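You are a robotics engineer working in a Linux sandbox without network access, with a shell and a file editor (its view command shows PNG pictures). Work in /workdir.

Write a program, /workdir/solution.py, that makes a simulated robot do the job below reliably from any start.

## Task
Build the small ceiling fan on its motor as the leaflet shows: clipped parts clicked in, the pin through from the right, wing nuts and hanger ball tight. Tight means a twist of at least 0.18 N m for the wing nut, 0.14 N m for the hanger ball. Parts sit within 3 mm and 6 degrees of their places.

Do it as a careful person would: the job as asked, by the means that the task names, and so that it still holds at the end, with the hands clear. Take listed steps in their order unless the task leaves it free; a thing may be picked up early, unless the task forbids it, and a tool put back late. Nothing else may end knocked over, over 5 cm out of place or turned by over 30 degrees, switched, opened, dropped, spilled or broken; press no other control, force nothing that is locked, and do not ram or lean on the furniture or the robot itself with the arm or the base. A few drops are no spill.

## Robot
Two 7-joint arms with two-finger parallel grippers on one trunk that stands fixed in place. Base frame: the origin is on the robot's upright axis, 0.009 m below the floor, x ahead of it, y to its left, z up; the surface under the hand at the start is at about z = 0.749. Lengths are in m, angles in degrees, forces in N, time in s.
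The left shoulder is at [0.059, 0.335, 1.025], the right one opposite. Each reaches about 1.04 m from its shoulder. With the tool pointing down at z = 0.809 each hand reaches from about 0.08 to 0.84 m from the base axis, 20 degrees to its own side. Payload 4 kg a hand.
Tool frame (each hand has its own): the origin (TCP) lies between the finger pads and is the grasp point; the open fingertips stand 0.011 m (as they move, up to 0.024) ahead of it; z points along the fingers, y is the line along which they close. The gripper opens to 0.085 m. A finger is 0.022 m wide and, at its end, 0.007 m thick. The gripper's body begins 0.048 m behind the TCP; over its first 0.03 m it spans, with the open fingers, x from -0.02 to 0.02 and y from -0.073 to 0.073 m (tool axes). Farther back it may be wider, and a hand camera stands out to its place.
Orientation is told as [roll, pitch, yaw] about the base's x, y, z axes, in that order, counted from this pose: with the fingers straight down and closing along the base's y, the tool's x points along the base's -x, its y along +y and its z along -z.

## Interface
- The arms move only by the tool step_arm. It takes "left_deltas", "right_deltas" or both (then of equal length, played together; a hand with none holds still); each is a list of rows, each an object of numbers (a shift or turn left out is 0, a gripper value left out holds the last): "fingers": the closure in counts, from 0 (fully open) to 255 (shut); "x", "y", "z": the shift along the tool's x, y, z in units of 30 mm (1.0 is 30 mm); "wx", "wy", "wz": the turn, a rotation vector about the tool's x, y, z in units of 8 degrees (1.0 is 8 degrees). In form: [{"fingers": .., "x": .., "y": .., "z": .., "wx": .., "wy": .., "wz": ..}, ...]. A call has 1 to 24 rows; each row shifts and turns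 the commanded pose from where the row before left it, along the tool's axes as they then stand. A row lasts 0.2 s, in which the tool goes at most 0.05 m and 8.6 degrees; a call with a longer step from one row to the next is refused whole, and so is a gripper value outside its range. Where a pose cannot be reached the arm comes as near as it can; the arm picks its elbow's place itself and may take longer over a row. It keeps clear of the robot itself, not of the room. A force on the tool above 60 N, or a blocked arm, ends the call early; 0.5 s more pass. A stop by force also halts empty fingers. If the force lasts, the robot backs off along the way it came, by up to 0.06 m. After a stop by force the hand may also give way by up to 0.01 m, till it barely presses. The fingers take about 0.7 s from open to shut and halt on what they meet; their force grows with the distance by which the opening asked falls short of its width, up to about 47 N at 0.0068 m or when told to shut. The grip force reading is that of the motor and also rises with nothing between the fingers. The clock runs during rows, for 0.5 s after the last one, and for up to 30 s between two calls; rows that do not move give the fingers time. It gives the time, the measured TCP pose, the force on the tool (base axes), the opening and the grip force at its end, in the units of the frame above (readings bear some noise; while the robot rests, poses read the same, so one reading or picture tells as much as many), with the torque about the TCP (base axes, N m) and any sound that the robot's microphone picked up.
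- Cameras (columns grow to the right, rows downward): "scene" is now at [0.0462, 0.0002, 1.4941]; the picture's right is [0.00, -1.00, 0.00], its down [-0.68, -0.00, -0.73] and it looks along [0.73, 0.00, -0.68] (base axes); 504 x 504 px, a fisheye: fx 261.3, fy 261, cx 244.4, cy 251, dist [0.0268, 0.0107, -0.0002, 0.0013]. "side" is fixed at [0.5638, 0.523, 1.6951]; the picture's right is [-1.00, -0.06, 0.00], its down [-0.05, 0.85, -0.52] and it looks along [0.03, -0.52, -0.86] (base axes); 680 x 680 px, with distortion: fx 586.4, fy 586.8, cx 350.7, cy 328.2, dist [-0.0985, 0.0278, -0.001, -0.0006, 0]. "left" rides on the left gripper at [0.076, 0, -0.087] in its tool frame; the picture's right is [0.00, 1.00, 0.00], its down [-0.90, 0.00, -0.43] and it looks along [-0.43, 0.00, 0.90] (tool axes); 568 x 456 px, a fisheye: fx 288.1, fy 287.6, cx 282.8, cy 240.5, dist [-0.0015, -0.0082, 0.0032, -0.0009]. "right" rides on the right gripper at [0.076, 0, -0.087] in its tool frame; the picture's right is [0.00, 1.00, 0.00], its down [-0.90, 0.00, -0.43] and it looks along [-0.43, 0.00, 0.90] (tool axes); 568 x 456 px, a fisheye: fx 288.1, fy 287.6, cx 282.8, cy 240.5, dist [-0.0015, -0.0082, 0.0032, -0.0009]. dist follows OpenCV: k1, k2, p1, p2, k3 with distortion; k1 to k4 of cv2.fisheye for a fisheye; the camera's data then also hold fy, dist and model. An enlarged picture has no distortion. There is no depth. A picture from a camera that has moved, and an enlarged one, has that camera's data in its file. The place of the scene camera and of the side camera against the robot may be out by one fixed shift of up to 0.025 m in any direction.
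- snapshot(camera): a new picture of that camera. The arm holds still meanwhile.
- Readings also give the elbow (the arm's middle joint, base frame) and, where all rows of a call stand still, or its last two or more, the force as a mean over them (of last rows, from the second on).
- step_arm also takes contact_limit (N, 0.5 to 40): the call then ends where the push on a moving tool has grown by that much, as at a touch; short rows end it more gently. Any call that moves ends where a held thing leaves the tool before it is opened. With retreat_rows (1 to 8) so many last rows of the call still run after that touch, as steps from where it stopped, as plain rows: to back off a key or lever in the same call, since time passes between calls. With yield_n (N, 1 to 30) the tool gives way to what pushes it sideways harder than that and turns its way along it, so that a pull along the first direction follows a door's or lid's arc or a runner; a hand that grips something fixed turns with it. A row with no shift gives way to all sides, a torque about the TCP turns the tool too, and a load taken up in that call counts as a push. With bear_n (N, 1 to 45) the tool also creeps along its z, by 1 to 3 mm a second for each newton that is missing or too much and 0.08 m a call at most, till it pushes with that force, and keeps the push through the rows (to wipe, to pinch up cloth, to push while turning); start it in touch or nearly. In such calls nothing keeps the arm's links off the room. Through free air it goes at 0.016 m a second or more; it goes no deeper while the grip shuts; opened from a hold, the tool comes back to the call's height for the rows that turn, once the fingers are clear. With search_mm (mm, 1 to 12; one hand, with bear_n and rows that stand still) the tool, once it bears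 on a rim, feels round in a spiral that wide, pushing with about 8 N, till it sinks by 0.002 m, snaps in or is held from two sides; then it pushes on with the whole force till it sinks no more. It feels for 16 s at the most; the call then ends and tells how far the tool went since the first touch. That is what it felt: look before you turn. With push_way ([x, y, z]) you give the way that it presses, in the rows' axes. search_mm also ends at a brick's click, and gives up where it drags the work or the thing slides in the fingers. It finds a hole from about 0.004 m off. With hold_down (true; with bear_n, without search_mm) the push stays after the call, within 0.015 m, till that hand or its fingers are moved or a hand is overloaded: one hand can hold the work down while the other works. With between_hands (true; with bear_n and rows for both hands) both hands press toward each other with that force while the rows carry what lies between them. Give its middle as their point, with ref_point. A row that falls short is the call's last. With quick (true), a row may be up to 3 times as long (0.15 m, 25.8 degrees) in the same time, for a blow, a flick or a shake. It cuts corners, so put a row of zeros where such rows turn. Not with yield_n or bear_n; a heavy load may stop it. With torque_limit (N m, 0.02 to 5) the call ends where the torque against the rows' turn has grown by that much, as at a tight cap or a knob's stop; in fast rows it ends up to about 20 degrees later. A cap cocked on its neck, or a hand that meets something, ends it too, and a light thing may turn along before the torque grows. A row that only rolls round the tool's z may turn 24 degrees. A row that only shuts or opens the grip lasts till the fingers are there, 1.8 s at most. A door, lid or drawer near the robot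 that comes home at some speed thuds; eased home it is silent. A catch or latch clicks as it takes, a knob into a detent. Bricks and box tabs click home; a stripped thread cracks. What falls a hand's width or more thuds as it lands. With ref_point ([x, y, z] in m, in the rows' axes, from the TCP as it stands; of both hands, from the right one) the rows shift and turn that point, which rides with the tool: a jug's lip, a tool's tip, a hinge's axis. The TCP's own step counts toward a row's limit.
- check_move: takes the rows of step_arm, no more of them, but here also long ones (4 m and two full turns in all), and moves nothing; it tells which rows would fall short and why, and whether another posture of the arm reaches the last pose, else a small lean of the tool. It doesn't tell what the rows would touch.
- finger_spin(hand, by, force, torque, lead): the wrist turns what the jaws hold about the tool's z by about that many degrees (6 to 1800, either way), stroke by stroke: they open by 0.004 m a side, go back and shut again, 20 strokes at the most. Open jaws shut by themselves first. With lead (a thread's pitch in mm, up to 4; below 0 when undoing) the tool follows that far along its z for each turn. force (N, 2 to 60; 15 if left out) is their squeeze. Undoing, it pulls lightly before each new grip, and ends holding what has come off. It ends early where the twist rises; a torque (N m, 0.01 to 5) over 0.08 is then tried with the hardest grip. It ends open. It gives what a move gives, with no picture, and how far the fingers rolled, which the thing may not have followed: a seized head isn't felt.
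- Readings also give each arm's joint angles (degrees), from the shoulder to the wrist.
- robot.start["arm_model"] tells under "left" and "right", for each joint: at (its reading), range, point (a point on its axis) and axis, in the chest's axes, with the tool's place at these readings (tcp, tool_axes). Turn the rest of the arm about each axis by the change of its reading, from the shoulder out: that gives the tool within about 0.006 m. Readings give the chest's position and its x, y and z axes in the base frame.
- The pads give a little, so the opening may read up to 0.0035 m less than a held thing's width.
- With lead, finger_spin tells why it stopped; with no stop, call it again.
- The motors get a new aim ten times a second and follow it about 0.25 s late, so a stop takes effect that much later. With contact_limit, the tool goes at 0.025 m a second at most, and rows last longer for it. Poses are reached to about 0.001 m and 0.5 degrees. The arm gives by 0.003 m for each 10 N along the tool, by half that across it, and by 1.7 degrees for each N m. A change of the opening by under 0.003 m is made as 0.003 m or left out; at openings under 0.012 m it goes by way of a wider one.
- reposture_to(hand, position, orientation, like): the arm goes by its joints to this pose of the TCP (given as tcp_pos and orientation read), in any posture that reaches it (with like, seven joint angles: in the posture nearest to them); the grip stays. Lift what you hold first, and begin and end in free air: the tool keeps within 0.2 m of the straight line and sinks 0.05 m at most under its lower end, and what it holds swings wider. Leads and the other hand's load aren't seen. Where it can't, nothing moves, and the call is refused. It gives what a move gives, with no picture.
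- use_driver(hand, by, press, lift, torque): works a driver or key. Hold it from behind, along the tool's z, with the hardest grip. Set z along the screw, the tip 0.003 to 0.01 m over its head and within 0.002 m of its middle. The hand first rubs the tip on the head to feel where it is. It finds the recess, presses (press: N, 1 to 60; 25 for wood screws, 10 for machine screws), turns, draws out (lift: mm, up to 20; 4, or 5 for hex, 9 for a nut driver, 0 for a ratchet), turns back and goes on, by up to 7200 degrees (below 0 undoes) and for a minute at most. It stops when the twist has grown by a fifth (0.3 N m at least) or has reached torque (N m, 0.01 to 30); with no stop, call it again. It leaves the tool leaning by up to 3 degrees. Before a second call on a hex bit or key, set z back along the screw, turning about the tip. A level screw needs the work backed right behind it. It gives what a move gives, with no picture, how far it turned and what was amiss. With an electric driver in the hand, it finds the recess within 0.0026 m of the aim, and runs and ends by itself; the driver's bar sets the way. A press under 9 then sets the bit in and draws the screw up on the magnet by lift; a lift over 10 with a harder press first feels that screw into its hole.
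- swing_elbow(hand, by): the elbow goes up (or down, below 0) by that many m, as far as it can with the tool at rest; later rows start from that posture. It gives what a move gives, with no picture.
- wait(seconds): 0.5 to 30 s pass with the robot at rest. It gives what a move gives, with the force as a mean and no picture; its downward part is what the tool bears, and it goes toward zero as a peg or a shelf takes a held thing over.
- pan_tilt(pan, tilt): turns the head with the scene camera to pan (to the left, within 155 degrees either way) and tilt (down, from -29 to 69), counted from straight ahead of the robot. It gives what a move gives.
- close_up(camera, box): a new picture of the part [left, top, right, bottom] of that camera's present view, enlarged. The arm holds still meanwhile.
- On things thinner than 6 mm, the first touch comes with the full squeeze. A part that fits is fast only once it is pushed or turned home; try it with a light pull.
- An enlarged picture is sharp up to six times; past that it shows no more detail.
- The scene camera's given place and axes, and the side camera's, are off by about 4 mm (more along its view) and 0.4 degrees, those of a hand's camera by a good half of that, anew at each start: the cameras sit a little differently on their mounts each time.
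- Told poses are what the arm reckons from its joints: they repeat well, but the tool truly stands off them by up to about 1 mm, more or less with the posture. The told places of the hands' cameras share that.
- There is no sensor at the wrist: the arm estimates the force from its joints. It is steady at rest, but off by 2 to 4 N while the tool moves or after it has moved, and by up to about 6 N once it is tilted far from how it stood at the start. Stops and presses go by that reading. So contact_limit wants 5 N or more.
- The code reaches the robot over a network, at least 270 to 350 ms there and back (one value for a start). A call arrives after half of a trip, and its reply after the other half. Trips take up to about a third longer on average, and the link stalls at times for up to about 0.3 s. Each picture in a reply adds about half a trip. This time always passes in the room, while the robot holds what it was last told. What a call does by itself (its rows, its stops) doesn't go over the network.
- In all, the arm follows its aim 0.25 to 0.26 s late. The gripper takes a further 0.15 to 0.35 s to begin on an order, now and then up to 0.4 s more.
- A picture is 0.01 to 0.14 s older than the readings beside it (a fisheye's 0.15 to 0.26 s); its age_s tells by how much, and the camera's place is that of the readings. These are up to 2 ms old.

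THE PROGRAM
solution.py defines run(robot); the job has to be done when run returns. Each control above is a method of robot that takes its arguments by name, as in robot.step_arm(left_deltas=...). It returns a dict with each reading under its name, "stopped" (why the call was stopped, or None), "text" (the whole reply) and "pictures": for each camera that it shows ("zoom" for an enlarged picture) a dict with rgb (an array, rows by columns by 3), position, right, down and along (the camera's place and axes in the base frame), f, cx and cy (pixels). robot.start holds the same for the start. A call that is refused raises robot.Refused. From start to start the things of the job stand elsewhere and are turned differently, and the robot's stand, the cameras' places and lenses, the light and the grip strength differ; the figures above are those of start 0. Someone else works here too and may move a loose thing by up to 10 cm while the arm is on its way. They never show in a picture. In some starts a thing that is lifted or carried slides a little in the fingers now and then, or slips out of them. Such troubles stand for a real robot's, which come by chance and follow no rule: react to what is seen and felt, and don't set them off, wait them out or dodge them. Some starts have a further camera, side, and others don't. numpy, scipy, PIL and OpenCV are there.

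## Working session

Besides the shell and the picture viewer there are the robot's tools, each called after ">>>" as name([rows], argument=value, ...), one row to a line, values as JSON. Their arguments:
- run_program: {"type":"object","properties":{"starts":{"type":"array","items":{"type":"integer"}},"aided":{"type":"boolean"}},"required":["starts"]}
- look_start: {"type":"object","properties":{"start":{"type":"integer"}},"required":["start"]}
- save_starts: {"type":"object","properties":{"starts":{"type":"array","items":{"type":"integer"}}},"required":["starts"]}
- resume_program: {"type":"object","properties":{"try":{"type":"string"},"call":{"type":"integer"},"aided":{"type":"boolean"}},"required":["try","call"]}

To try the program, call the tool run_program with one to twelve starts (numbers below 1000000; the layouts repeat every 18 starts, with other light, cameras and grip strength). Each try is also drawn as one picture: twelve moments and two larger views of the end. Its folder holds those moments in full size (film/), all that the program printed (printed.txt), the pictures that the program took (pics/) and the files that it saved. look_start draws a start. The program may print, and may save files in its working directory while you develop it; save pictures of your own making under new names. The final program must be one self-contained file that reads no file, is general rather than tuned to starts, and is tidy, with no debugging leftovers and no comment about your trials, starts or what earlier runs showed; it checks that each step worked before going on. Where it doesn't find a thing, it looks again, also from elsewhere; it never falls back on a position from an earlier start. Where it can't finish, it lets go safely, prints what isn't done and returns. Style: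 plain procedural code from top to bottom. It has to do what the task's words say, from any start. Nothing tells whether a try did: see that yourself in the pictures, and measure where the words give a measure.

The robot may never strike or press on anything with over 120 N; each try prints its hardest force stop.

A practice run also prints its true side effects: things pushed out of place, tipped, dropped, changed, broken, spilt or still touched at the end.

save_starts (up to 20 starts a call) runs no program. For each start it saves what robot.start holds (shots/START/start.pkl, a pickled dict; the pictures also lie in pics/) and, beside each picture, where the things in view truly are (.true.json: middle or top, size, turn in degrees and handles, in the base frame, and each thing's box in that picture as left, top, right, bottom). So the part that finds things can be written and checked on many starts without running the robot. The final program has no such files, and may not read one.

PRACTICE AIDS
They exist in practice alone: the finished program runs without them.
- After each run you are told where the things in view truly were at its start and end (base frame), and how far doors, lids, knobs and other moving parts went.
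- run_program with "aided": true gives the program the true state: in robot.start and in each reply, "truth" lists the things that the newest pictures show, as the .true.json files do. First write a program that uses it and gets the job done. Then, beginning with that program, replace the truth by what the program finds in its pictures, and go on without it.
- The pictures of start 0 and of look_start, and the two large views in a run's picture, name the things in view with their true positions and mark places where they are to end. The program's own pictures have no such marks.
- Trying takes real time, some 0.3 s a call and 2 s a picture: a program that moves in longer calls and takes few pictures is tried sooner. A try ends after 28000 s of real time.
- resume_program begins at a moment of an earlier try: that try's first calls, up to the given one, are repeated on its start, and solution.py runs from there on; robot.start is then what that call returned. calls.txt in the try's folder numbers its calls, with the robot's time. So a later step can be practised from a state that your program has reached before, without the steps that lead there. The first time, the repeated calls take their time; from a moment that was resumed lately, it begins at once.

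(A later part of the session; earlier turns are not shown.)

```bash
cd /workdir/dev; cat p1_core.py p2_shapes.py
```

```text
"""Builds the small ceiling fan in the order of its leaflet.

Lengths are in mm and angles in degrees. A pose is a 4 x 4 matrix in the base frame.
"""
import warnings

import cv2
import numpy as np
from scipy import ndimage
from scipy.spatial import KDTree
from scipy.spatial.transform import Rotation

X, Y, Z = np.eye(3)
HANDS = ("right", "left")
STATE = {}


class Failed(Exception):
    """A step did not work out; it may be tried again."""


# ---------------------------------------------------------------- poses

def second(pair):
    return pair[1]


def unit(v):
    return v / np.maximum(np.linalg.norm(v, axis=-1, keepdims=True), 1e-12)


def wrap(angle):
    return (angle + 180.0) % 360.0 - 180.0


def heading(v):
    return np.degrees(np.arctan2(v[..., 1], v[..., 0]))


def between(a, b):
    return np.degrees(np.arccos(np.clip(np.sum(unit(a) * unit(b), -1), -1, 1)))


def shift(x=0.0, y=0.0, z=0.0):
    pose = np.eye(4)
    pose[:3, 3] = x, y, z
    return pose


def turn(vector):
    pose = np.eye(4)
    pose[:3, :3] = cv2.Rodrigues(np.radians(np.asarray(vector, float)))[0]
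    return pose


def about(point, rotation):
    return shift(*point) @ turn(rotation) @ shift(*-point)


def turn_of(pose):
    return Rotation.from_matrix(pose[:3, :3]).as_rotvec(degrees=True)


def inverse(pose):
    return np.linalg.inv(pose)


def moved(pose, points):
    return np.asarray(points, float) @ pose[:3, :3].T + pose[:3, 3]


def swing(a, b):
    """The shortest turn that takes direction a to direction b."""
    axis = np.cross(a, b)
    return unit(axis if np.linalg.norm(axis) > 1e-9 else np.cross(a, [0.6, 0.64, 0.48])) * between(a, b)


def gap(a, b):
    return np.linalg.norm(a[:3, 3] - b[:3, 3]), np.linalg.norm(turn_of(inverse(a) @ b))


# ---------------------------------------------------------------- the arms

DOWN = np.diag([-1.0, 1.0, -1.0, 1.0])
UPPER_ARM, FOREARM, HAND = 421.0, 314.3, 309.5


def call(name, **arguments):
    reply = getattr(STATE["robot"], name)(**arguments)
    if "left_tcp_pos" in reply:
        STATE["reading"] = reply
    STATE["heard"] += reply.get("heard", "")
    return reply


def read(hand, name):
    return np.array(STATE["reading"][f"{hand}_{name}"], float)


def other(hand):
    return "left" if hand == "right" else "right"


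def tool(hand):
    pose = shift(*1000 * read(hand, "tcp_pos"))
    pose[:3, :3] = Rotation.from_euler("xyz", read(hand, "orientation"), degrees=True).as_matrix()
    return pose @ DOWN


def opening(hand):
    return 1000 * float(read(hand, "grip_width"))


def fingertip(width):
    """How far the fingertips stand ahead of the TCP at this opening."""
    return np.sqrt(57.15 ** 2 - (width / 2 - 5.5) ** 2) - 32.9


def shoulder(hand):
    start = STATE["start"]
    point = np.array(start["arm_model"][hand]["point"][1]) @ np.array(start["chest axes"])
    return 1000 * (point + start["chest position"])


def posture(hand, poses):
    """With the elbow up: the arm's stretch, the wrist's three angles and the elbow's place."""
    along, across = poses[..., :3, 2], poses[..., :3, 1]
    wrist = poses[..., :3, 3] - HAND * along - shoulder(hand)
    stretch = np.linalg.norm(wrist, axis=-1)
    hinge = unit(np.cross(Z, wrist))
    cosine = np.clip((UPPER_ARM ** 2 + stretch ** 2 - FOREARM ** 2) / (2 * UPPER_ARM * stretch), -1, 1)[..., None]
    elbow = UPPER_ARM * (cosine * unit(wrist) + np.sqrt(1 - cosine ** 2) * np.cross(unit(wrist), hinge))
    forearm = unit(wrist - elbow)
    bend_axis = unit(np.cross(forearm, along))

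    def about(a, b, axis):
        return np.degrees(np.arctan2(np.sum(np.cross(a, b) * axis, -1), np.sum(a * b, -1)))

    return (stretch, about(hinge, bend_axis, forearm), between(forearm, along),
            about(bend_axis, -across, -along), elbow + shoulder(hand))


def strain(hand, poses):
    """0 for an easy pose, more near the joints' ends or across the trunk, infinite out of reach."""
    stretch, roll, bend, twist, elbow = posture(hand, poses)
    inward = heading(elbow - shoulder(hand)) * (1 if hand == "right" else -1)
    shares = np.array([(stretch - 690) / 40, (340 - stretch) / 60, (bend - 98) / 15, (45 - bend) / 27,
                       (abs(roll) - 110) / 45, (abs(twist) - 135) / 33, (inward - 38) / 16])
    return np.where(shares.max(0) > 1, np.inf, 3 * np.sum(np.maximum(shares, 0) ** 2, 0))


def line(start, goal, pace=45.0):
    """Poses on the straight way to the goal, no more than one row apart."""
    distance, angle = gap(start, goal)
    count = int(max(distance / pace, angle / 8.3)) + 1
    return [shift(*(goal - start)[:3, 3] * t) @ start @ turn(turn_of(inverse(start) @ goal) * t)
            for t in np.arange(1, count + 1) / count]


def to_polar(hand, pose, twist):
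    """A pose as the wrist's bearing and range from the shoulder, the height, two leans and the roll."""
    wrist = moved(pose, -HAND * Z) - shoulder(hand)
    local = turn(-Z * heading(wrist)) @ pose
    lean = swing(-Z, local[:3, 2])
    roll = heading((turn(-lean) @ local)[:3, 0])
    return np.array([heading(wrist), np.hypot(*wrist[:2]), pose[2, 3], *lean[:2], twist + wrap(roll - twist)])


def from_polar(hand, values):
    """The reverse, drawn in toward the shoulder where the arm would be too short."""
    bearing, span, height, lean_x, lean_y, roll = values
    pose = turn([lean_x, lean_y, 0]) @ turn(Z * (roll + 180)) @ DOWN
    rise = height - HAND * pose[2, 2] - shoulder(hand)[2]
    wrist = shift(min(span, np.sqrt(732 ** 2 - rise ** 2)), 0, rise)
    return shift(*shoulder(hand)) @ turn(Z * bearing) @ wrist @ pose @ shift(0, 0, HAND)


def within_reach(hand, pose):
    return from_polar(hand, to_polar(hand, pose, 0))


def rows_along(start, path):
    rows = []
    for before, after in zip([start] + path[:-1], path):
        change = inverse(before) @ after
        values = [*change[:3, 3] / 30, *turn_of(change) / 8]
        rows.append(dict(zip(("x", "y", "z", "wx", "wy", "wz"), map(float, values))))
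    return rows


def step(hand, rows, **options):
    reply = call("step_arm", **{f"{hand}_deltas": rows}, **options)
    if STATE["load"] and "left the tool" in (reply["stopped"] or ""):
        raise Failed(f"the {STATE['load']['thing']['name']} has slipped out")
    return reply


def follow(hand, path, **options):
    rows = rows_along(tool(hand), path)
    for first in range(0, len(rows), 24):
        reply = step(hand, rows[first:first + 24], **options)
        if reply["stopped"]:
            break
    return reply


def sweep(hand, waypoints, tolerance, pace=45.0):
    """Goes through free air by way of these poses, and tells whether the arm got to the last."""
    path = [pose for start, end in zip([tool(hand)] + waypoints, waypoints) for pose in line(start, end, pace)]
    if stopped := follow(hand, path)["stopped"]:
        raise Failed(stopped)
    if max(gap(tool(hand), path[-1])) > tolerance:
        note("short", gap(tool(hand), path[-1]), read(hand, "joint angles"), posture(hand, path[-1])[:4])
    return max(gap(tool(hand), path[-1])) <= tolerance


def reach(hand, goal, tolerance=0.35):
    """Goes straight to a pose nearby and makes up for what the arm falls short."""
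    for _ in range(3):
        distance, angle = gap(tool(hand), goal)
        if distance > tolerance or angle > 2 * tolerance:
            sweep(hand, [goal], 4, 15)
    if max(gap(tool(hand), goal)) > 2.5:
        raise Failed("the arm fell short")


def jaws(width):
    return {"fingers": float(np.interp(width, [0, 24.8, 52.1, 85.3], [255, 180, 100, 0]))}


def fingers(hand, width):
    return step(hand, [jaws(width)])


def reposture(hand, goal):
    """Goes to the pose by the joints, to end with the elbow up."""
    stretch, roll, bend, twist, elbow = posture(hand, goal)
    side = 1 if hand == "right" else -1
    upper = elbow - shoulder(hand)
    fold = between(upper, goal[:3, 3] - HAND * goal[:3, 2] - elbow)
    like = [side * heading(upper), between(Z, upper), 0, fold, -side * roll, bend, side * twist]
    with warnings.catch_warnings():
        warnings.simplefilter("ignore")
        angles = Rotation.from_matrix((goal @ DOWN)[:3, :3]).as_euler("xyz", degrees=True)
    return call("reposture_to", hand=hand, position=(goal[:3, 3] / 1000).tolist(),
                orientation=angles.tolist(), like=[float(v) for v in like])


# ---------------------------------------------------------------- shapes

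def loft(rings, caps=True):
    """The triangles, facing outward, of the solid through these rings of points."""
    rings = np.array(rings, float)
    if caps:
        rings = np.concatenate([rings[:1] * 0 + rings[0].mean(0), rings, rings[:1] * 0 + rings[-1].mean(0)])
    a, d = rings[:-1], rings[1:]
    b, c = np.roll(a, -1, 1), np.roll(d, -1, 1)
    faces = np.concatenate([np.stack([a, b, c], 2), np.stack([a, c, d], 2)]).reshape(-1, 3, 3)
    faces = faces[np.linalg.norm(np.cross(faces[:, 1] - faces[:, 0], faces[:, 2] - faces[:, 0]), axis=1) > 1e-6]
    return faces if np.linalg.det(faces).sum() > 0 else faces[:, ::-1]


def circle(radius, count=24):
    angles = np.arange(count) * 2 * np.pi / count
    return radius * np.c_[np.cos(angles), np.sin(angles)]


def oblong(length, width, radius=0.0, steps=3):
    angles = np.radians([90 * quarter + a for quarter in range(4)
                         for a in (np.linspace(0.01, 89.99, steps) if radius else [45])])
    ways = np.c_[np.cos(angles), np.sin(angles)]
    return np.sign(ways) * [length / 2 - radius, width / 2 - radius] + radius * ways


def level(outline, z):
    return np.c_[outline, np.full(len(outline), z)]


def prism(outline, low, high):
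    return loft([level(outline, low), level(outline, high)])


def box(x0, x1, y0, y1, z0, z1):
    return prism([(x0, y0), (x1, y0), (x1, y1), (x0, y1)], z0, z1)


def rounded_box(length, width, height, radius):
    return loft([level(oblong(length - 2 * inset, width - 2 * inset, radius - 0.9 * inset), z)
                 for inset, z in [(radius, -height / 2), (0.3 * radius, 0.3 * radius - height / 2),
                                  (0, radius - height / 2), (0, height / 2 - radius),
                                  (0.3 * radius, height / 2 - 0.3 * radius), (radius, height / 2)]])


def lathe(profile, count=24):
    """A solid of revolution from (radius, z) pairs; a profile that ends where it began leaves a hole."""
    return loft([level(circle(r, count), z) for r, z in profile], caps=profile[0] != profile[-1])


def cloud_on(faces, spacing):
    """Points all over the triangles, about this far apart."""
    points = []
    for face in faces:
        count = int(1.5 * np.linalg.norm(face - np.roll(face, 1, 0), axis=1).max() / spacing) + 1
        i, j = np.triu_indices(count + 1)
        points.append(np.c_[i, j - i, count - j] @ face / count)
    points = np.concatenate([faces.reshape(-1, 3), *points])
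    return points[np.unique(np.round(points / spacing) @ [1, 2e3, 4e6], return_index=True)[1]]


def shape(sharp=(), smooth=(), holes=(), spacing=1.0):
    """A model for fitting: its triangles, and points on its edges with the normals on either side.

    Smooth solids show only their outline. Holes are (x, z, radius, facing) circles on flat faces.
    """
    edges = []
    for number, faces in enumerate([*sharp, *smooth]):
        normals = unit(np.cross(faces[:, 1] - faces[:, 0], faces[:, 2] - faces[:, 0]))
        open_edges = {}
        for face, keys, normal in zip(faces, np.round(faces, 5).tolist(), normals):
            for i in range(3):
                twin = open_edges.pop((*keys[i - 1], *keys[i]), None)
                if twin is None:
                    open_edges[(*keys[i], *keys[i - 1])] = normal
                elif twin @ normal < 0.9999:
                    edges.append((face[i], face[i - 1], normal, twin, number < len(sharp) and twin @ normal < 0.85))
    for x, z, radius, facing in holes:
        rim = level(circle(radius, 20) + [x, 0], z)
        edges += [(a, b, facing * Z, facing * Z, True) for a, b in zip(rim, np.roll(rim, 1, 0))]
    starts, ends, left, right, crease = map(np.array, zip(*edges))
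    counts = np.maximum(np.round(np.linalg.norm(ends - starts, axis=1) / spacing), 1).astype(int)
    edge = np.repeat(np.arange(len(counts)), counts)
    share = np.concatenate([(np.arange(n) + 0.5) / n for n in counts])[:, None]
    faces = np.concatenate([*sharp, *smooth])
    return {"faces": faces, "cloud": cloud_on(faces, 1.6 * spacing), "ways": unit(ends - starts)[edge],
            "points": starts[edge] + share * (ends - starts)[edge],
            "left": left[edge], "right": right[edge], "crease": crease[edge]}
```

```bash
cd /workdir/dev; cat p3_models.py
```

```text
# ---------------------------------------------------------------- the motor, its jig and the parts

MOTOR_HEIGHT, STUD_HEIGHT, DOWEL_PITCH = 53.0, 20.8, 17.5
ARMS = [turn(Z * angle) @ shift(86) for angle in (45, -45, 135, -135)]
ROD_STAND = shift(-35, -245, 6)


def socket(x, length, width, height, wall):
    steps = [(0, 0), (0, height), (wall, height), (2 * wall, height - 0.7 * wall), (2 * wall, 0), (0, 0)]
    return loft([level(oblong(length - inset, width - inset) + [x, 0], z) for inset, z in steps], caps=False)


def motor_shape():
    """The origin is the middle of the motor's top, with the black clip toward +x."""
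    pegs = [moved(arm @ shift(x), lathe([(2.5, 0.1), (2.5, height - 1.5), (1.5, height)], 12))
            for arm in ARMS for x, height in ((-DOWEL_PITCH, 10.4), (0, STUD_HEIGHT), (DOWEL_PITCH, 10.4))]
    sockets = [socket(0, 27.2, 17.1, 32, 3.4), socket(-26, 16.8, 30.8, 6, 2), socket(26, 16.8, 30.8, 6, 2)]
    irons = [moved(arm @ shift(-10.2, 0, -3), rounded_box(74, 29.8, 6, 0.8)) for arm in ARMS]
    housing = lathe([(54.6, -18), (54.6, -2.2), (53.9, -0.7), (52.4, 0.05)], 48)
    return shape(sockets + pegs, irons + [housing], spacing=1.5)


def jig_shape():
    """The cradle and the racks that are bolted down round it; the origin is on the bench under the motor."""
    def post(x, y, radius, height):
        return prism(circle(radius, 8) + [x, y], 0, height)

    spoke = [box(-30, 114, -10, 10, 0, 4), post(57, 0, 4, 8), post(102, 0, 4.5, 52),
             post(-27, 19.4, 4, 50), post(-27, -19.4, 4, 50)]
    cradle = [moved(arm, solid) for arm in ARMS for solid in spoke] + [lathe([(66, 0), (66, 5), (56, 5), (56, 36)])]
    blade_rack = [box(-182, 142, 252, 277, 0, 4), box(-182, 142, 376, 397, 0, 4)]
    for x in (-155, -65, 25, 115):
        blade_rack += [box(x - 12, x + 12, 245, 285, 0, 16), post(x, 387, 5, 15)]
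    blade_rack += [post(x, y, 4, 8) for x in (-110, 70) for y in (265, 387)]
    clamp_rack = [box(103, 137, -430, -218, 0, 4), box(108, 114, -430, -218, 0, 14), box(126, 132, -430, -218, 0, 14)]
    rod_stand = [box(-60, -10, -361, -225, 0, 4), box(-49, -21, -254, -236, 0, 30), post(-35, -286, 4, 8),
                 box(-43, -27, -324, -306, 0, 22), box(-38, -32, -341, -335, 0, 12)]
    return shape(cradle + blade_rack + clamp_rack + rod_stand, spacing=2)


def three_holes(thickness):
    return [(x, z, 2.95 if x else 3.35, facing) for x in (-DOWEL_PITCH, 0, DOWEL_PITCH)
            for z, facing in ((0, -1), (thickness, 1))]


def blade_shape():
    stations = [(-26, 22, 0), (31.6, 22, 0), (53, 27.7, 4.5), (74, 31.8, 9), (105, 35.6, 9), (130, 36.9, 9),
                (143, 36.55, 9), (154, 32.3, 9), (161.6, 23.1, 9), (164.1, 11.3, 9)]
    rings = [moved(shift(x, 0, 2.45) @ turn(X * twist) @ turn(Y * 90), level(oblong(4.9, 2 * half), 0))
             for x, half, twist in stations]
    return shape([loft(rings)], holes=three_holes(4.9), spacing=1.5)


def nut_shape():
    wing = [(6.6, 3.4), (14.8, 6.7), (15.6, 15.2), (13.9, 17.3), (9.3, 17.3), (5.1, 8.6)]
    return shape([lathe([(2.85, 0), (6.7, 0), (6.4, 8.05), (2.85, 8.05), (2.85, 0)]),
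                  *(loft([[(x, side * y, z) for y, z in wing] for x in (-1.8, 1.8)]) for side in (1, -1))])


def block_shape(height, radius):
    return shape([moved(shift(0, 0, height / 2), rounded_box(12.2, 26, height, radius))])


def turned_shape(*profile):
    return shape([lathe([*profile, profile[0]], 36)], spacing=2)


def rod_shape():
    tube = [(9.3, 28), (10.4, 29), (10.4, 112.3), (9.3, 113.3), (5.8, 113.3), (5.8, 123.8), (4.8, 124.8)]
    return shape([lathe(tube), box(-9.5, 9.5, -4.5, 4.5, 0, 28)], spacing=1.5)


def pin_shape():
    profile = [(5.5, -14), (6.3, -13.2), (6.3, -0.6), (5.7, 0), (2.6, 0), (2.6, 29), (1.8, 30)]
    return shape([moved(turn(Y * 90), lathe(profile))])


def grips(anchor, width, leans, depths, spins=(0,), cost=0.0, seats=True, corners=True):
    """Grips that close along the anchor's y, leaning about it, with the fingertips so deep past it.

    With corners, the anchor may also lie near a corner of the pads. Only grips that seat may fit the part.
    """
    return [{"pose": turn(Z * spin) @ anchor @ turn(Y * lean) @ turn(Z * flip) @ DOWN
             @ shift(side * (11 - depth), 0, depth - fingertip(width)),
             "width": width, "seats": seats, "cost": cost + 7 / depth + 0.3 * abs(side)}
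            for spin in spins for lean in leans for flip in (0, 180) for depth in depths
            for side in ((0, -1, 1) if corners else (0,))]


def part(model, colour, count, rests, holds, perch=0.0, layings=None):
    """Rests are the turns in which the part can lie, layings those in which it may be put down.

    Perch is how high above the bench it mostly lies.
    """
    corners = model["faces"].reshape(-1, 3)
    middle = (corners.min(0) + corners.max(0)) / 2

    def on_floor(turns):
        return [shift(0, 0, -moved(pose, corners - middle)[:, 2].min()) @ pose @ shift(*-middle) for pose in turns]

    return {"model": model, "colour": colour, "count": count, "perch": perch, "middle": middle,
            "radius": np.linalg.norm(corners - middle, axis=1).max(), "grips": holds,
            "rests": on_floor(rests), "layings": on_floor(layings or rests[:2])}


def span(limit, pitch=10):
    return range(-limit, limit + 1, pitch)


MOTOR, JIG = motor_shape(), jig_shape()
LEAFLET = shape([loft([[(0, y, 0), (220, y, 0), (150, y, 260)] for y in (-210, 210)])], spacing=6)
UPRIGHT, LYING, INVERTED, ON_END = turn(Y * 0), turn(Y * 90), turn(Y * 180), turn(X * 90)
PARTS = {
    "blade": part(
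        blade_shape(), "wood", 4, [turn(X * -6)], perch=8,
        holds=[hold for x in (17, 0, -14) for hold in grips(shift(x, 0, 4.5), 44, span(50), (3, 8), cost=(17 - x) / 40)]
        + grips(shift(128, 0, 4.5) @ turn(X * 9), 74, span(50), (3,), cost=4, seats=False)),
    "yoke cover": part(
        turned_shape((44.55, 0), (44.55, 30), (17.05, 44.2), (17.05, 55.3), (11.25, 55.3), (11.25, 42), (41.5, 28),
                     (41.5, 0)), "blue", 1, [UPRIGHT],
        grips(shift(0, 0, 52), 34, span(40), (5,), range(0, 180, 15), corners=False)),
    "canopy": part(
        turned_shape((11.6, 0), (22, 0), (43.9, 13.55), (48.05, 33.75), (45, 33.75), (41.6, 15.8), (21.7, 3),
                     (11.6, 3)), "blue", 1, [UPRIGHT],
        grips(shift(0, 45.8, 30) @ turn(X * -11), 4, span(20), (10,), range(0, 360, 15), corners=False)),
    "downrod": part(
        rod_shape(), "blue", 1, [LYING @ turn(Z * roll) for roll in (0, 90, 45, 135)],
        grips(shift(0, 0, 98), 21, span(30), (14,), range(0, 180, 30), corners=False)
        + grips(shift(0, 0, 90), 21, (-55, -40, 40, 55), (6,), range(0, 180, 10), cost=1)),
    "clamp": part(
        shape([prism(oblong(49.8, 22, 8, 5), 0, 6)], holes=three_holes(6)), "blue", 4, [UPRIGHT], perch=14,
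        holds=grips(shift(0, 0, 5.5), 22, span(40, 5), (3, 4.5))
        + grips(shift(0, 0, 5.5) @ turn(Z * 90), 50, span(40, 5), (3, 4.5), cost=1)),
    "hanger ball": part(
        turned_shape((6.35, 0), (11.9, 0), (17.4, 5), (20, 12.2), (20, 24), (6.35, 24)), "black", 1, [UPRIGHT],
        grips(shift(0, 0, 18), 40, span(30), (8,), range(0, 180, 15), corners=False)),
    "capacitor": part(
        block_shape(21.9, 0.9), "black", 1, [LYING, UPRIGHT, ON_END],
        grips(shift(0, 0, 17), 26, span(130), (3, 8))),
    "terminal block": part(
        block_shape(19.05, 1.2), "orange", 1, [LYING, UPRIGHT, ON_END],
        grips(shift(0, 0, 16), 26, span(130), (3, 8))),
    "pin": part(
        pin_shape(), "brass", 1, [UPRIGHT], grips(shift(-7), 12.6, span(60), (3.5, 5))
        + grips(shift(14), 5.2, span(40), (3.5,), cost=2, seats=False)),
    "wing nut": part(
        nut_shape(), "steel", 4, [UPRIGHT, turn(Y * 117), *(LYING @ turn(Z * roll) for roll in (0, -18, 18))],
        grips(shift(0, 0, 14), 31, span(170), (2, 3.5, 5.5, 9)), layings=[turn(Y * tilt) for tilt in (0, 0, 20, 117)]),
}


def gripper_boxes(width):
    """One half (y > 0) of the gripper in the tool frame, as rows of x0, x1, y0, y1, z0, z1."""
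    pad, tip = width / 2, fingertip(width)
    return np.array([(-11, 11, pad, pad + 7.3, tip - 38, tip), (-9, 9, pad, pad + 12.5, tip - 38, tip - 6.5),
                     (-14, 14, pad, pad + 20, tip - 45, tip - 28), (-19.5, 19.5, pad, pad + 30, -50, tip - 38),
                     (-20, 20, 0, 64 + pad / 4.5, -80, -48), (-55, 20, 0, 19, -118, -80),
                     (-38, 38, 0, 64, -100, -78), (-40, 100, 0, 24, -118, -78), (-46, 82, 0, 46, -340, -100)])


def gripper_solid(width):
    return np.concatenate([box(x0, x1, side * y0, side * y1, z0, z1)
                           for x0, x1, y0, y1, z0, z1 in gripper_boxes(width)[:5] for side in (1, -1)])


def gripper_points(width, count=2):
    return np.array([(x, side * y, z) for x0, x1, y0, y1, z0, z1 in gripper_boxes(width) for side in (1, -1)
                     for x in np.linspace(x0, x1, count) for y in (y0, y1) for z in np.linspace(z0, z1, count)])
```

```bash
cd /workdir/dev; cat p4_fit.py p5_see.py
```

```text
# ---------------------------------------------------------------- fitting models to pictures

def view_of(picture, correction=np.eye(4)):
    told = shift(*1000 * picture["position"])
    told[:3, :3] = Rotation.from_matrix(np.c_[picture["right"], picture["down"], picture["along"]]).as_matrix()
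    return {"told": told, "pose": told @ correction, "f": picture["f"], "gripper": [],
            "centre": np.array([picture["cx"], picture["cy"]]) - 0.5,
            "rgb": cv2.GaussianBlur(picture["rgb"].astype(np.float32), (0, 0), 0.8)}


def project(view, points):
    local = moved(inverse(view["pose"]), points)
    return view["centre"] + view["f"] * local[..., :2] / np.maximum(local[..., 2:], 1.0)


def in_picture(view, pixels, border=4):
    return np.all((pixels > border) & (pixels < np.array(view["rgb"].shape[1::-1]) - 1 - border), -1)


def sample(image, pixels):
    pixels = pixels.astype(np.float32)
    return cv2.remap(image, pixels[..., 0], pixels[..., 1], cv2.INTER_LINEAR, borderMode=cv2.BORDER_REPLICATE)


def hidden(eye, points, faces):
    """Which points have one of the triangles between them and the eye."""
    rays, faces = points - eye, faces - eye
    axis = unit(rays.sum(0))
    across = np.array([np.cross(axis, X + Y), np.cross(axis, X - Y)]).T
    seen, spots = (v @ across / np.maximum(v @ axis, 1)[..., None] for v in (rays, faces))
    faces = faces[np.all((spots.min(1) < seen.max(0, initial=-9)) & (spots.max(1) > seen.min(0, initial=9)), 1)]
    sides = np.cross(faces, np.roll(faces, -1, 1))
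    depth = np.sum(sides[:, 0] * faces[:, 2], 1)
    sides, depth = sides[depth < -1e-6], depth[depth < -1e-6]
    a, b, c = (rays @ sides[:, i].T for i in range(3))
    return np.any((a <= 0) & (b <= 0) & (c <= 0) & (a + b + c < 1.0002 * depth), 1)


def seen_edges(model, pose, view, blockers=(), most=700):
    """The numbers of the model's edge points that show in the view, and which of them are outline."""
    back = inverse(pose)
    eye = moved(back, view["pose"][:3, 3])
    left, right = (np.sum(model[side] * (eye - model["points"]), 1) > 0 for side in ("left", "right"))
    shown = np.flatnonzero((left != right) | (model["crease"] & left))
    shown = shown[in_picture(view, project(view, moved(pose, model["points"][shown])))]
    shown = shown[::len(shown) // (2 * most) + 1]
    for faces in [model["faces"], *(moved(back, blocker) for blocker in (*view["gripper"], *blockers))]:
        shown = shown[~hidden(eye, model["points"][shown], faces)]
    return shown, (left != right)[shown]


def find_edges(model, pose, view, reach, blockers):
    """Searches the picture across each seen edge point for steps in colour."""
    shown, outline = seen_edges(model, pose, view, blockers)
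    if len(shown) < 8:
        return None
    points = moved(pose, model["points"][shown])
    scale = view["f"] / np.median(moved(inverse(view["pose"]), points)[:, 2])
    pixels = project(view, points)
    along = unit(project(view, points + 0.1 * model["ways"][shown] @ pose[:3, :3].T) - pixels)
    across = along[:, ::-1] * [1, -1]
    half = int(reach * scale) + 3
    lines = pixels[:, None] + across[:, None] * np.arange(-half - 2, half + 3)[:, None]
    colours = sum(sample(view["rgb"], lines + along[:, None] * side) for side in (-2, 0, 2)) / 3
    rise = colours[:, 2:] - colours[:, :-2]
    rise = np.linalg.norm(rise - 0.55 * rise.mean(2, keepdims=True), axis=2)
    before, peak, after = rise[:, :-2], rise[:, 1:-1], rise[:, 2:]
    places = np.arange(-half, half + 1) + 0.5 * (after - before) / np.maximum(2 * peak - before - after, 1e-3)
    strength = (peak >= before) * (peak > after) * peak ** 2 / (peak ** 2 + 60) * (peak / (peak + 15)) ** 0.5
    return {"view": view, "points": model["points"][shown], "pixels": pixels, "across": across, "scale": scale,
            "places": places, "strength": strength, "outline": outline}


def edge_errors(edges, pose, spread):
    """For each edge point: the way (mm) to its likeliest step, its weight, and how a shift would move it."""
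    view, points = edges["view"], moved(pose, edges["points"])
    offsets = np.sum((project(view, points) - edges["pixels"]) * edges["across"], 1)
    errors = (edges["places"] - offsets[:, None]) / edges["scale"]
    weights = edges["strength"] * np.exp(-0.5 * np.minimum((errors / max(spread, 1.2 / edges["scale"])) ** 2, 60))
    best = np.arange(len(points)), weights.argmax(1)
    local = moved(inverse(view["pose"]), points)
    slopes = np.c_[edges["across"], -np.sum(edges["across"] * local[:, :2], 1) / local[:, 2]]
    slopes = slopes * view["f"] / local[:, 2:] / edges["scale"] @ view["pose"][:3, :3].T
    return errors[best], weights[best], slopes, points


def fit(model, guess, views, slack, reach=3.0, axes=np.eye(4), blockers=()):
    """The pose near the guess at which the model's edges meet the pictures', and their support (0 to 1).

    Slack tells how far the guess may be off: three shifts and three turns along the given axes.
    """
    axes = axes[:3, :3]
    stiffness = np.diag(1 / np.r_[slack[:3], np.radians(slack[3:])] ** 2)
    pose, change = guess.copy(), np.zeros(6)
    for spread in np.geomspace(reach / 1.5, 0.2, 4):
        found = [edges for view in views if (edges := find_edges(model, pose, view, 2.2 * spread, blockers))]
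        if not found:
            return guess, 0.0
        for narrowing in (1, 1, 1, 0.8, 0.8, 0.65):
            errors, weights, slopes, points = map(np.concatenate, zip(*(
                edge_errors(edges, pose, spread * narrowing) for edges in found)))
            rates = np.c_[slopes @ axes, np.cross(points - pose[:3, 3], slopes) @ axes]
            weighted = rates.T * weights / (0.6 + 2 * spread) ** 2
            delta = np.linalg.solve(weighted @ rates + stiffness, weighted @ errors - stiffness @ change)
            change += delta
            pose[:3, :3] = turn(np.degrees(axes @ delta[3:]))[:3, :3] @ pose[:3, :3]
            pose[:3, 3] += axes @ delta[:3]
    outline = np.concatenate([edges["outline"] for edges in found])
    return pose, np.average(weights, weights=0.3 + outline)


def calibrate(views, motor):
    """The motor's pose and the camera's offset from its told place that suit all the views best."""
    correction, motor = np.eye(4), motor.copy()
    slack = np.r_[3, 3, 5, np.radians([0.4] * 3), 50, 50, 50, np.radians([0.15, 0.15, 10]), [0.35] * 3 * len(views)]
    change = np.zeros(len(slack))
    for spread in np.geomspace(5, 0.22, 28):
        normal, pull, support = np.diag(slack ** -2), -change * slack ** -2, []
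        for number, view in enumerate(views):
            own = slice(12 + 3 * number, 15 + 3 * number)
            view["pose"], pose = view["told"] @ correction, shift(*change[own]) @ motor
            edges = find_edges(MOTOR, pose, view, 2.2 * spread, ())
            if edges is None:
                return motor, correction, 0.0
            errors, weights, slopes, points = edge_errors(edges, pose, spread)
            axes, rates = view["pose"][:3, :3], np.zeros((len(errors), len(slack)))
            rates[:, :6] = -np.c_[slopes @ axes, np.cross(points - view["pose"][:3, 3], slopes) @ axes]
            rates[:, 6:12] = np.c_[slopes, np.cross(points - pose[:3, 3], slopes)]
            rates[:, own] = slopes
            weighted = rates.T * weights / (0.6 + 2 * spread) ** 2
            normal, pull = normal + weighted @ rates, pull + weighted @ errors
            support.append(weights.mean())
        delta = np.linalg.solve(normal, pull)
        change += delta
        correction = correction @ shift(*delta[:3]) @ turn(np.degrees(delta[3:6]))
        motor[:3, :3] = turn(np.degrees(delta[9:12]))[:3, :3] @ motor[:3, :3]
        motor[:3, 3] += delta[6:9]
    return motor, correction, min(support)


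# ---------------------------------------------------------------- finding things in pictures

LOOKS_LIKE = {"wood": ["wood"], "blue": ["blue"], "orange": ["blue", "wood"], "brass": ["wood", "orange"],
              "black": ["blue", "steel", "black"], "steel": ["blue", "steel", "black", "wood", "orange", "brass"]}


def colour_masks(view):
    """Masks of the parts' colours, judged against the bench's green as this camera first saw it."""
    tones = np.log(view["rgb"] + 8)
    if view["camera"] not in STATE["greens"]:
        greens = tones[(tones[..., 1] - tones[..., 0] > 0.02) & (tones[..., 1] - tones[..., 2] > -0.12)]
        STATE["greens"][view["camera"]] = np.median(greens[greens[:, 1] >= np.median(greens[:, 1])], 0)
    red, light, blue = np.moveaxis(tones - STATE["greens"][view["camera"]], -1, 0)
    red, blue = red - light, blue - light
    masks = {"blue": blue > 0.2 + 0.2 * red, "orange": (red > 0.62) & (red - 0.5 * blue + 0.4 * light > 0.85),
             "brass": (blue < -0.25) & (red < 0.15 - 0.7 * blue) & (red < 0.66)}
    masks["wood"] = (red - blue > 0.33) & ~masks["orange"] & ~masks["brass"]
    plain = ~np.any(list(masks.values()), 0)
    masks["black"] = plain & (light < np.minimum(-1.2 + 4 * red, -0.4))
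    masks["steel"] = plain & ((red + blue > 0.2) | (light > 0.4) | (light < -1.0))
    masks["white"] = (red > 0.12) & (light > -0.1)
    return masks


def paint(corners, size):
    """A mask of the triangles, whose corners are given in pixels."""
    mask = np.zeros(size, np.uint8)
    for face in np.round(np.clip(corners, -2000, 2000) * 16).astype(np.int32):
        cv2.fillConvexPoly(mask, face, 1, shift=4)
    return mask


def silhouette(view, solids, margin=0):
    faces = np.concatenate([np.zeros((0, 3, 3)), *solids])
    faces = faces[moved(inverse(view["pose"]), faces)[..., 2].min(1) > 10]
    mask = paint(project(view, faces), view["rgb"].shape[:2])
    return cv2.dilate(mask, np.ones((2 * margin + 1,) * 2, np.uint8)) > 0


def cast(view, points, height):
    """Where the rays from the camera through the points meet the level plane at this height."""
    eye = view["pose"][:3, 3]
    return eye + (points - eye) * (height - eye[2]) / np.minimum(points[..., 2:] - eye[2], -1e-6)


def seen_at(view, pixels, height):
    rays = (np.asarray(pixels, float) - view["centre"]) / view["f"]
    return cast(view, moved(view["pose"], np.concatenate([rays, np.ones_like(rays[..., :1])], -1)), height)


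def match(view, evidence, model, poses, middle, radius, cell):
    """Slides the model's silhouette, in each pose, over the evidence (1 for the thing, -1 against, 0 unknown).

    The poses stand at the middle; this gives each one's best place within the radius and its score (up to 1).
    """
    shadows = [(cast(view, moved(pose, model["faces"]), middle[2]) - middle)[..., 1::-1] / cell for pose in poses]
    size, slide = min(int(np.abs(shadows).max()) + 5, 150), int(radius / cell) + 1
    ticks = np.arange(-size - slide, size + slide + 1) * cell
    pixels = project(view, middle + np.stack([*np.meshgrid(ticks, ticks, indexing="ij"), 0 * np.diag(ticks)], -1))
    flat = sample(evidence.astype(np.float32), pixels) * in_picture(view, pixels, 0)
    found = []
    for pose, shadow in zip(poses, shadows):
        inside = paint(shadow + size, (2 * size + 1,) * 2).astype(np.float32)
        around = cv2.dilate(inside, np.ones((7, 7), np.uint8)) - inside
        scores = cv2.matchTemplate(flat, 0.65 * inside / inside.sum() - 0.35 * around / around.sum(), cv2.TM_CCORR)
        _, score, _, (column, row) = cv2.minMaxLoc(scores)
        found.append((shift((row - slide) * cell, (column - slide) * cell) @ pose, score))
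    return found


def match_motor(view, height):
    """The likeliest pose of the motor with its top at this height, and its score."""
    masks = colour_masks(view)
    middle = seen_at(view, np.array(view["rgb"].shape[1::-1]) / 2, height)
    poses = [shift(*middle) @ turn(Z * yaw) for yaw in range(0, 90, 3)]
    pose, score = max(match(view, 2.0 * masks["blue"] - 1, MOTOR, poses, middle, 320, 2), key=second)
    warmth, clip = view["rgb"][..., 0] - view["rgb"][..., 2], level(oblong(15, 29, 6, 6) - [26, 0], 4)
    poses = [pose @ turn(Z * 90 * quarter) for quarter in range(4)]
    return max(poses, key=lambda pose: sample(warmth, project(view, moved(pose, clip))[None]).mean()), score


def middle_of(name, pose):
    return moved(pose, PARTS[name]["middle"])


def solid_of(thing):
    return moved(thing["pose"], PARTS[thing["name"]]["model"]["faces"])


def fixed_solids():
    return [moved(STATE["motor"], MOTOR["faces"]), moved(STATE["bench"], JIG["faces"])]


def evidence_for(name, view, others):
    """1 where the view has the part's colour, -1 where not, 0 where a known thing accounts for what shows."""
    colour = PARTS[name]["colour"]
    coloured, solids = colour_masks(view)[colour], fixed_solids() + [solid_of(thing) for thing in others]
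    hues = ["blue", "steel", *(PARTS[thing["name"]]["colour"] for thing in others)]
    alike = [solid for solid, hue in zip(solids, hues) if hue in LOOKS_LIKE[colour]]
    beyond = [moved(STATE["leaflet"] @ shift(-6), LEAFLET["faces"] * 1.03),
              *(moved(STATE["bench"], box(-400, -236, y, y + 100, -1, 0)) for y in range(-800, 800, 100))]
    evidence = np.where(coloured, 1.0 - silhouette(view, alike, 3), 0.5 * silhouette(view, solids) - 1)
    return evidence * ~silhouette(view, view["gripper"] + beyond, 4)


def agreement(name, pose, view, evidence):
    inside = silhouette(view, [moved(pose, PARTS[name]["model"]["faces"])])
    shown = in_picture(view, project(view, moved(pose, PARTS[name]["model"]["points"]))).mean()
    return evidence[inside].mean() * shown if inside.any() else 0.0


def recognise(name, views, evidence, pixel, radius, floor, hunches=()):
    """The part's likeliest pose near the pixel of the first view, resting at about this height, and its merit."""
    kind, view, guesses = PARTS[name], views[0], []
    for rest in kind["rests"]:
        middle = seen_at(view, pixel, floor + middle_of(name, rest)[2])
        poses = [shift(*middle[:2], floor) @ turn(Z * yaw) @ rest for yaw in range(0, 360, 10)]
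        found = match(view, evidence, kind["model"], poses, middle, radius, kind["radius"] / 36)
        scores = np.array([score for _, score in found])
        peaks = np.flatnonzero((scores == ndimage.maximum_filter(scores, 7, mode="wrap")) & (scores > 0.15))
        guesses += [found[i][0] for i in peaks[np.argsort(-scores[peaks])[:3]]]
    best = (None, -1.0)
    for guess in [*hunches, *guesses]:
        pose, support = fit(kind["model"], guess, views, [4, 4, 3, 4, 4, 8], len(views) + 0.5 + kind["radius"] / 25,
                            blockers=fixed_solids() if hunches else ())
        best = max(best, (pose, support + 0.5 * agreement(name, pose, view, evidence)), key=second)
    return best


def spot(name, view, others):
    """All that looks like this part in the view, as poses with their merits."""
    kind, evidence, found = PARTS[name], evidence_for(name, view, others), []
    floor = STATE["bench"][2, 3] + kind["perch"]
    scale = view["f"] / (view["pose"][2, 3] - floor)
    density = cv2.GaussianBlur((evidence > 0).astype(np.float32), (0, 0), kind["radius"] * scale / 5)
    for _ in range(8):
        _, peak, _, pixel = cv2.minMaxLoc(density)
        if peak < 0.2:
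            break
        pose, merit = recognise(name, [view], evidence, pixel, kind["radius"], floor)
        cv2.circle(density, pixel, int(0.6 * kind["radius"] * scale), 0, -1)
        if merit > 0.5:
            found.append((pose, merit))
            solid = [moved(pose, kind["model"]["faces"])]
            density[silhouette(view, solid, int(kind["radius"] * scale / 5))] = 0
            evidence[silhouette(view, solid, 1)] = 0
    return found


def match_leaflet(view):
    """The pose of the leaflet's board, from the head's picture in which the motor was found."""
    motor, _ = match_motor(view, STATE["motor"][2, 3])
    view = view | {"pose": shift(*STATE["motor"][:3, 3] - motor[:3, 3]) @ view["pose"]}
    evidence = 2.0 * ndimage.binary_fill_holes(colour_masks(view)["white"]) - 1
    poses = [STATE["bench"] @ shift(250) @ turn(Z * yaw) for yaw in range(-30, 31, 3)]
    pose, _ = max(match(view, evidence, LEAFLET, poses, poses[0][:3, 3], 300, 6), key=second)
    return fit(LEAFLET, pose, [view], [15, 15, 0.01, 0.01, 0.01, 4], 15)[0]


def overlap(a, b):
    """Whether two things are so near that they must be one and the same."""
    reach = max(np.sort(np.ptp(PARTS[thing["name"]]["model"]["points"], axis=0))[1] for thing in (a, b))
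    return np.linalg.norm(middle_of(a["name"], a["pose"])[:2] - middle_of(b["name"], b["pose"])[:2]) < 0.5 * reach + 4


def spot_stood_rod(view, others):
    pose, support = fit(PARTS["downrod"]["model"], STATE["bench"] @ ROD_STAND, [view], [1, 1, 0.3, 1.5, 1.5, 0.1],
                        blockers=fixed_solids())
    share = agreement("downrod", pose, view, evidence_for("downrod", view, others))
    return [(pose, 2.0 + support)] if support > 0.3 and share > 0.15 else []


def take_stock(views, known):
    """The things in the views that are not yet among the known ones. Look-alikes compete for each place."""
    things = list(known)
    for names in (["blade"], ["yoke cover", "canopy"], ["clamp", "downrod"], ["hanger ball", "capacitor"],
                  ["terminal block"], ["pin"], ["wing nut"]):
        seen = [(name, pose, merit) for name in names if missing(name, things) for view in views
                for pose, merit in spot(name, view, things) + (spot_stood_rod(view, things) if name == "downrod" else [])]
        for name, pose, merit in sorted(seen, key=lambda entry: -entry[2]):
            thing = {"name": name, "pose": pose, "merit": merit, "sure": False, "handled": False, "fast": False, "fitted": False}
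            if missing(name, things) and not any(overlap(thing, rival) for rival in things if rival["name"] in names):
                things.append(thing)
    return things[len(known):]


def missing(name, things):
    return PARTS[name]["count"] - sum(thing["name"] == name for thing in things)
```

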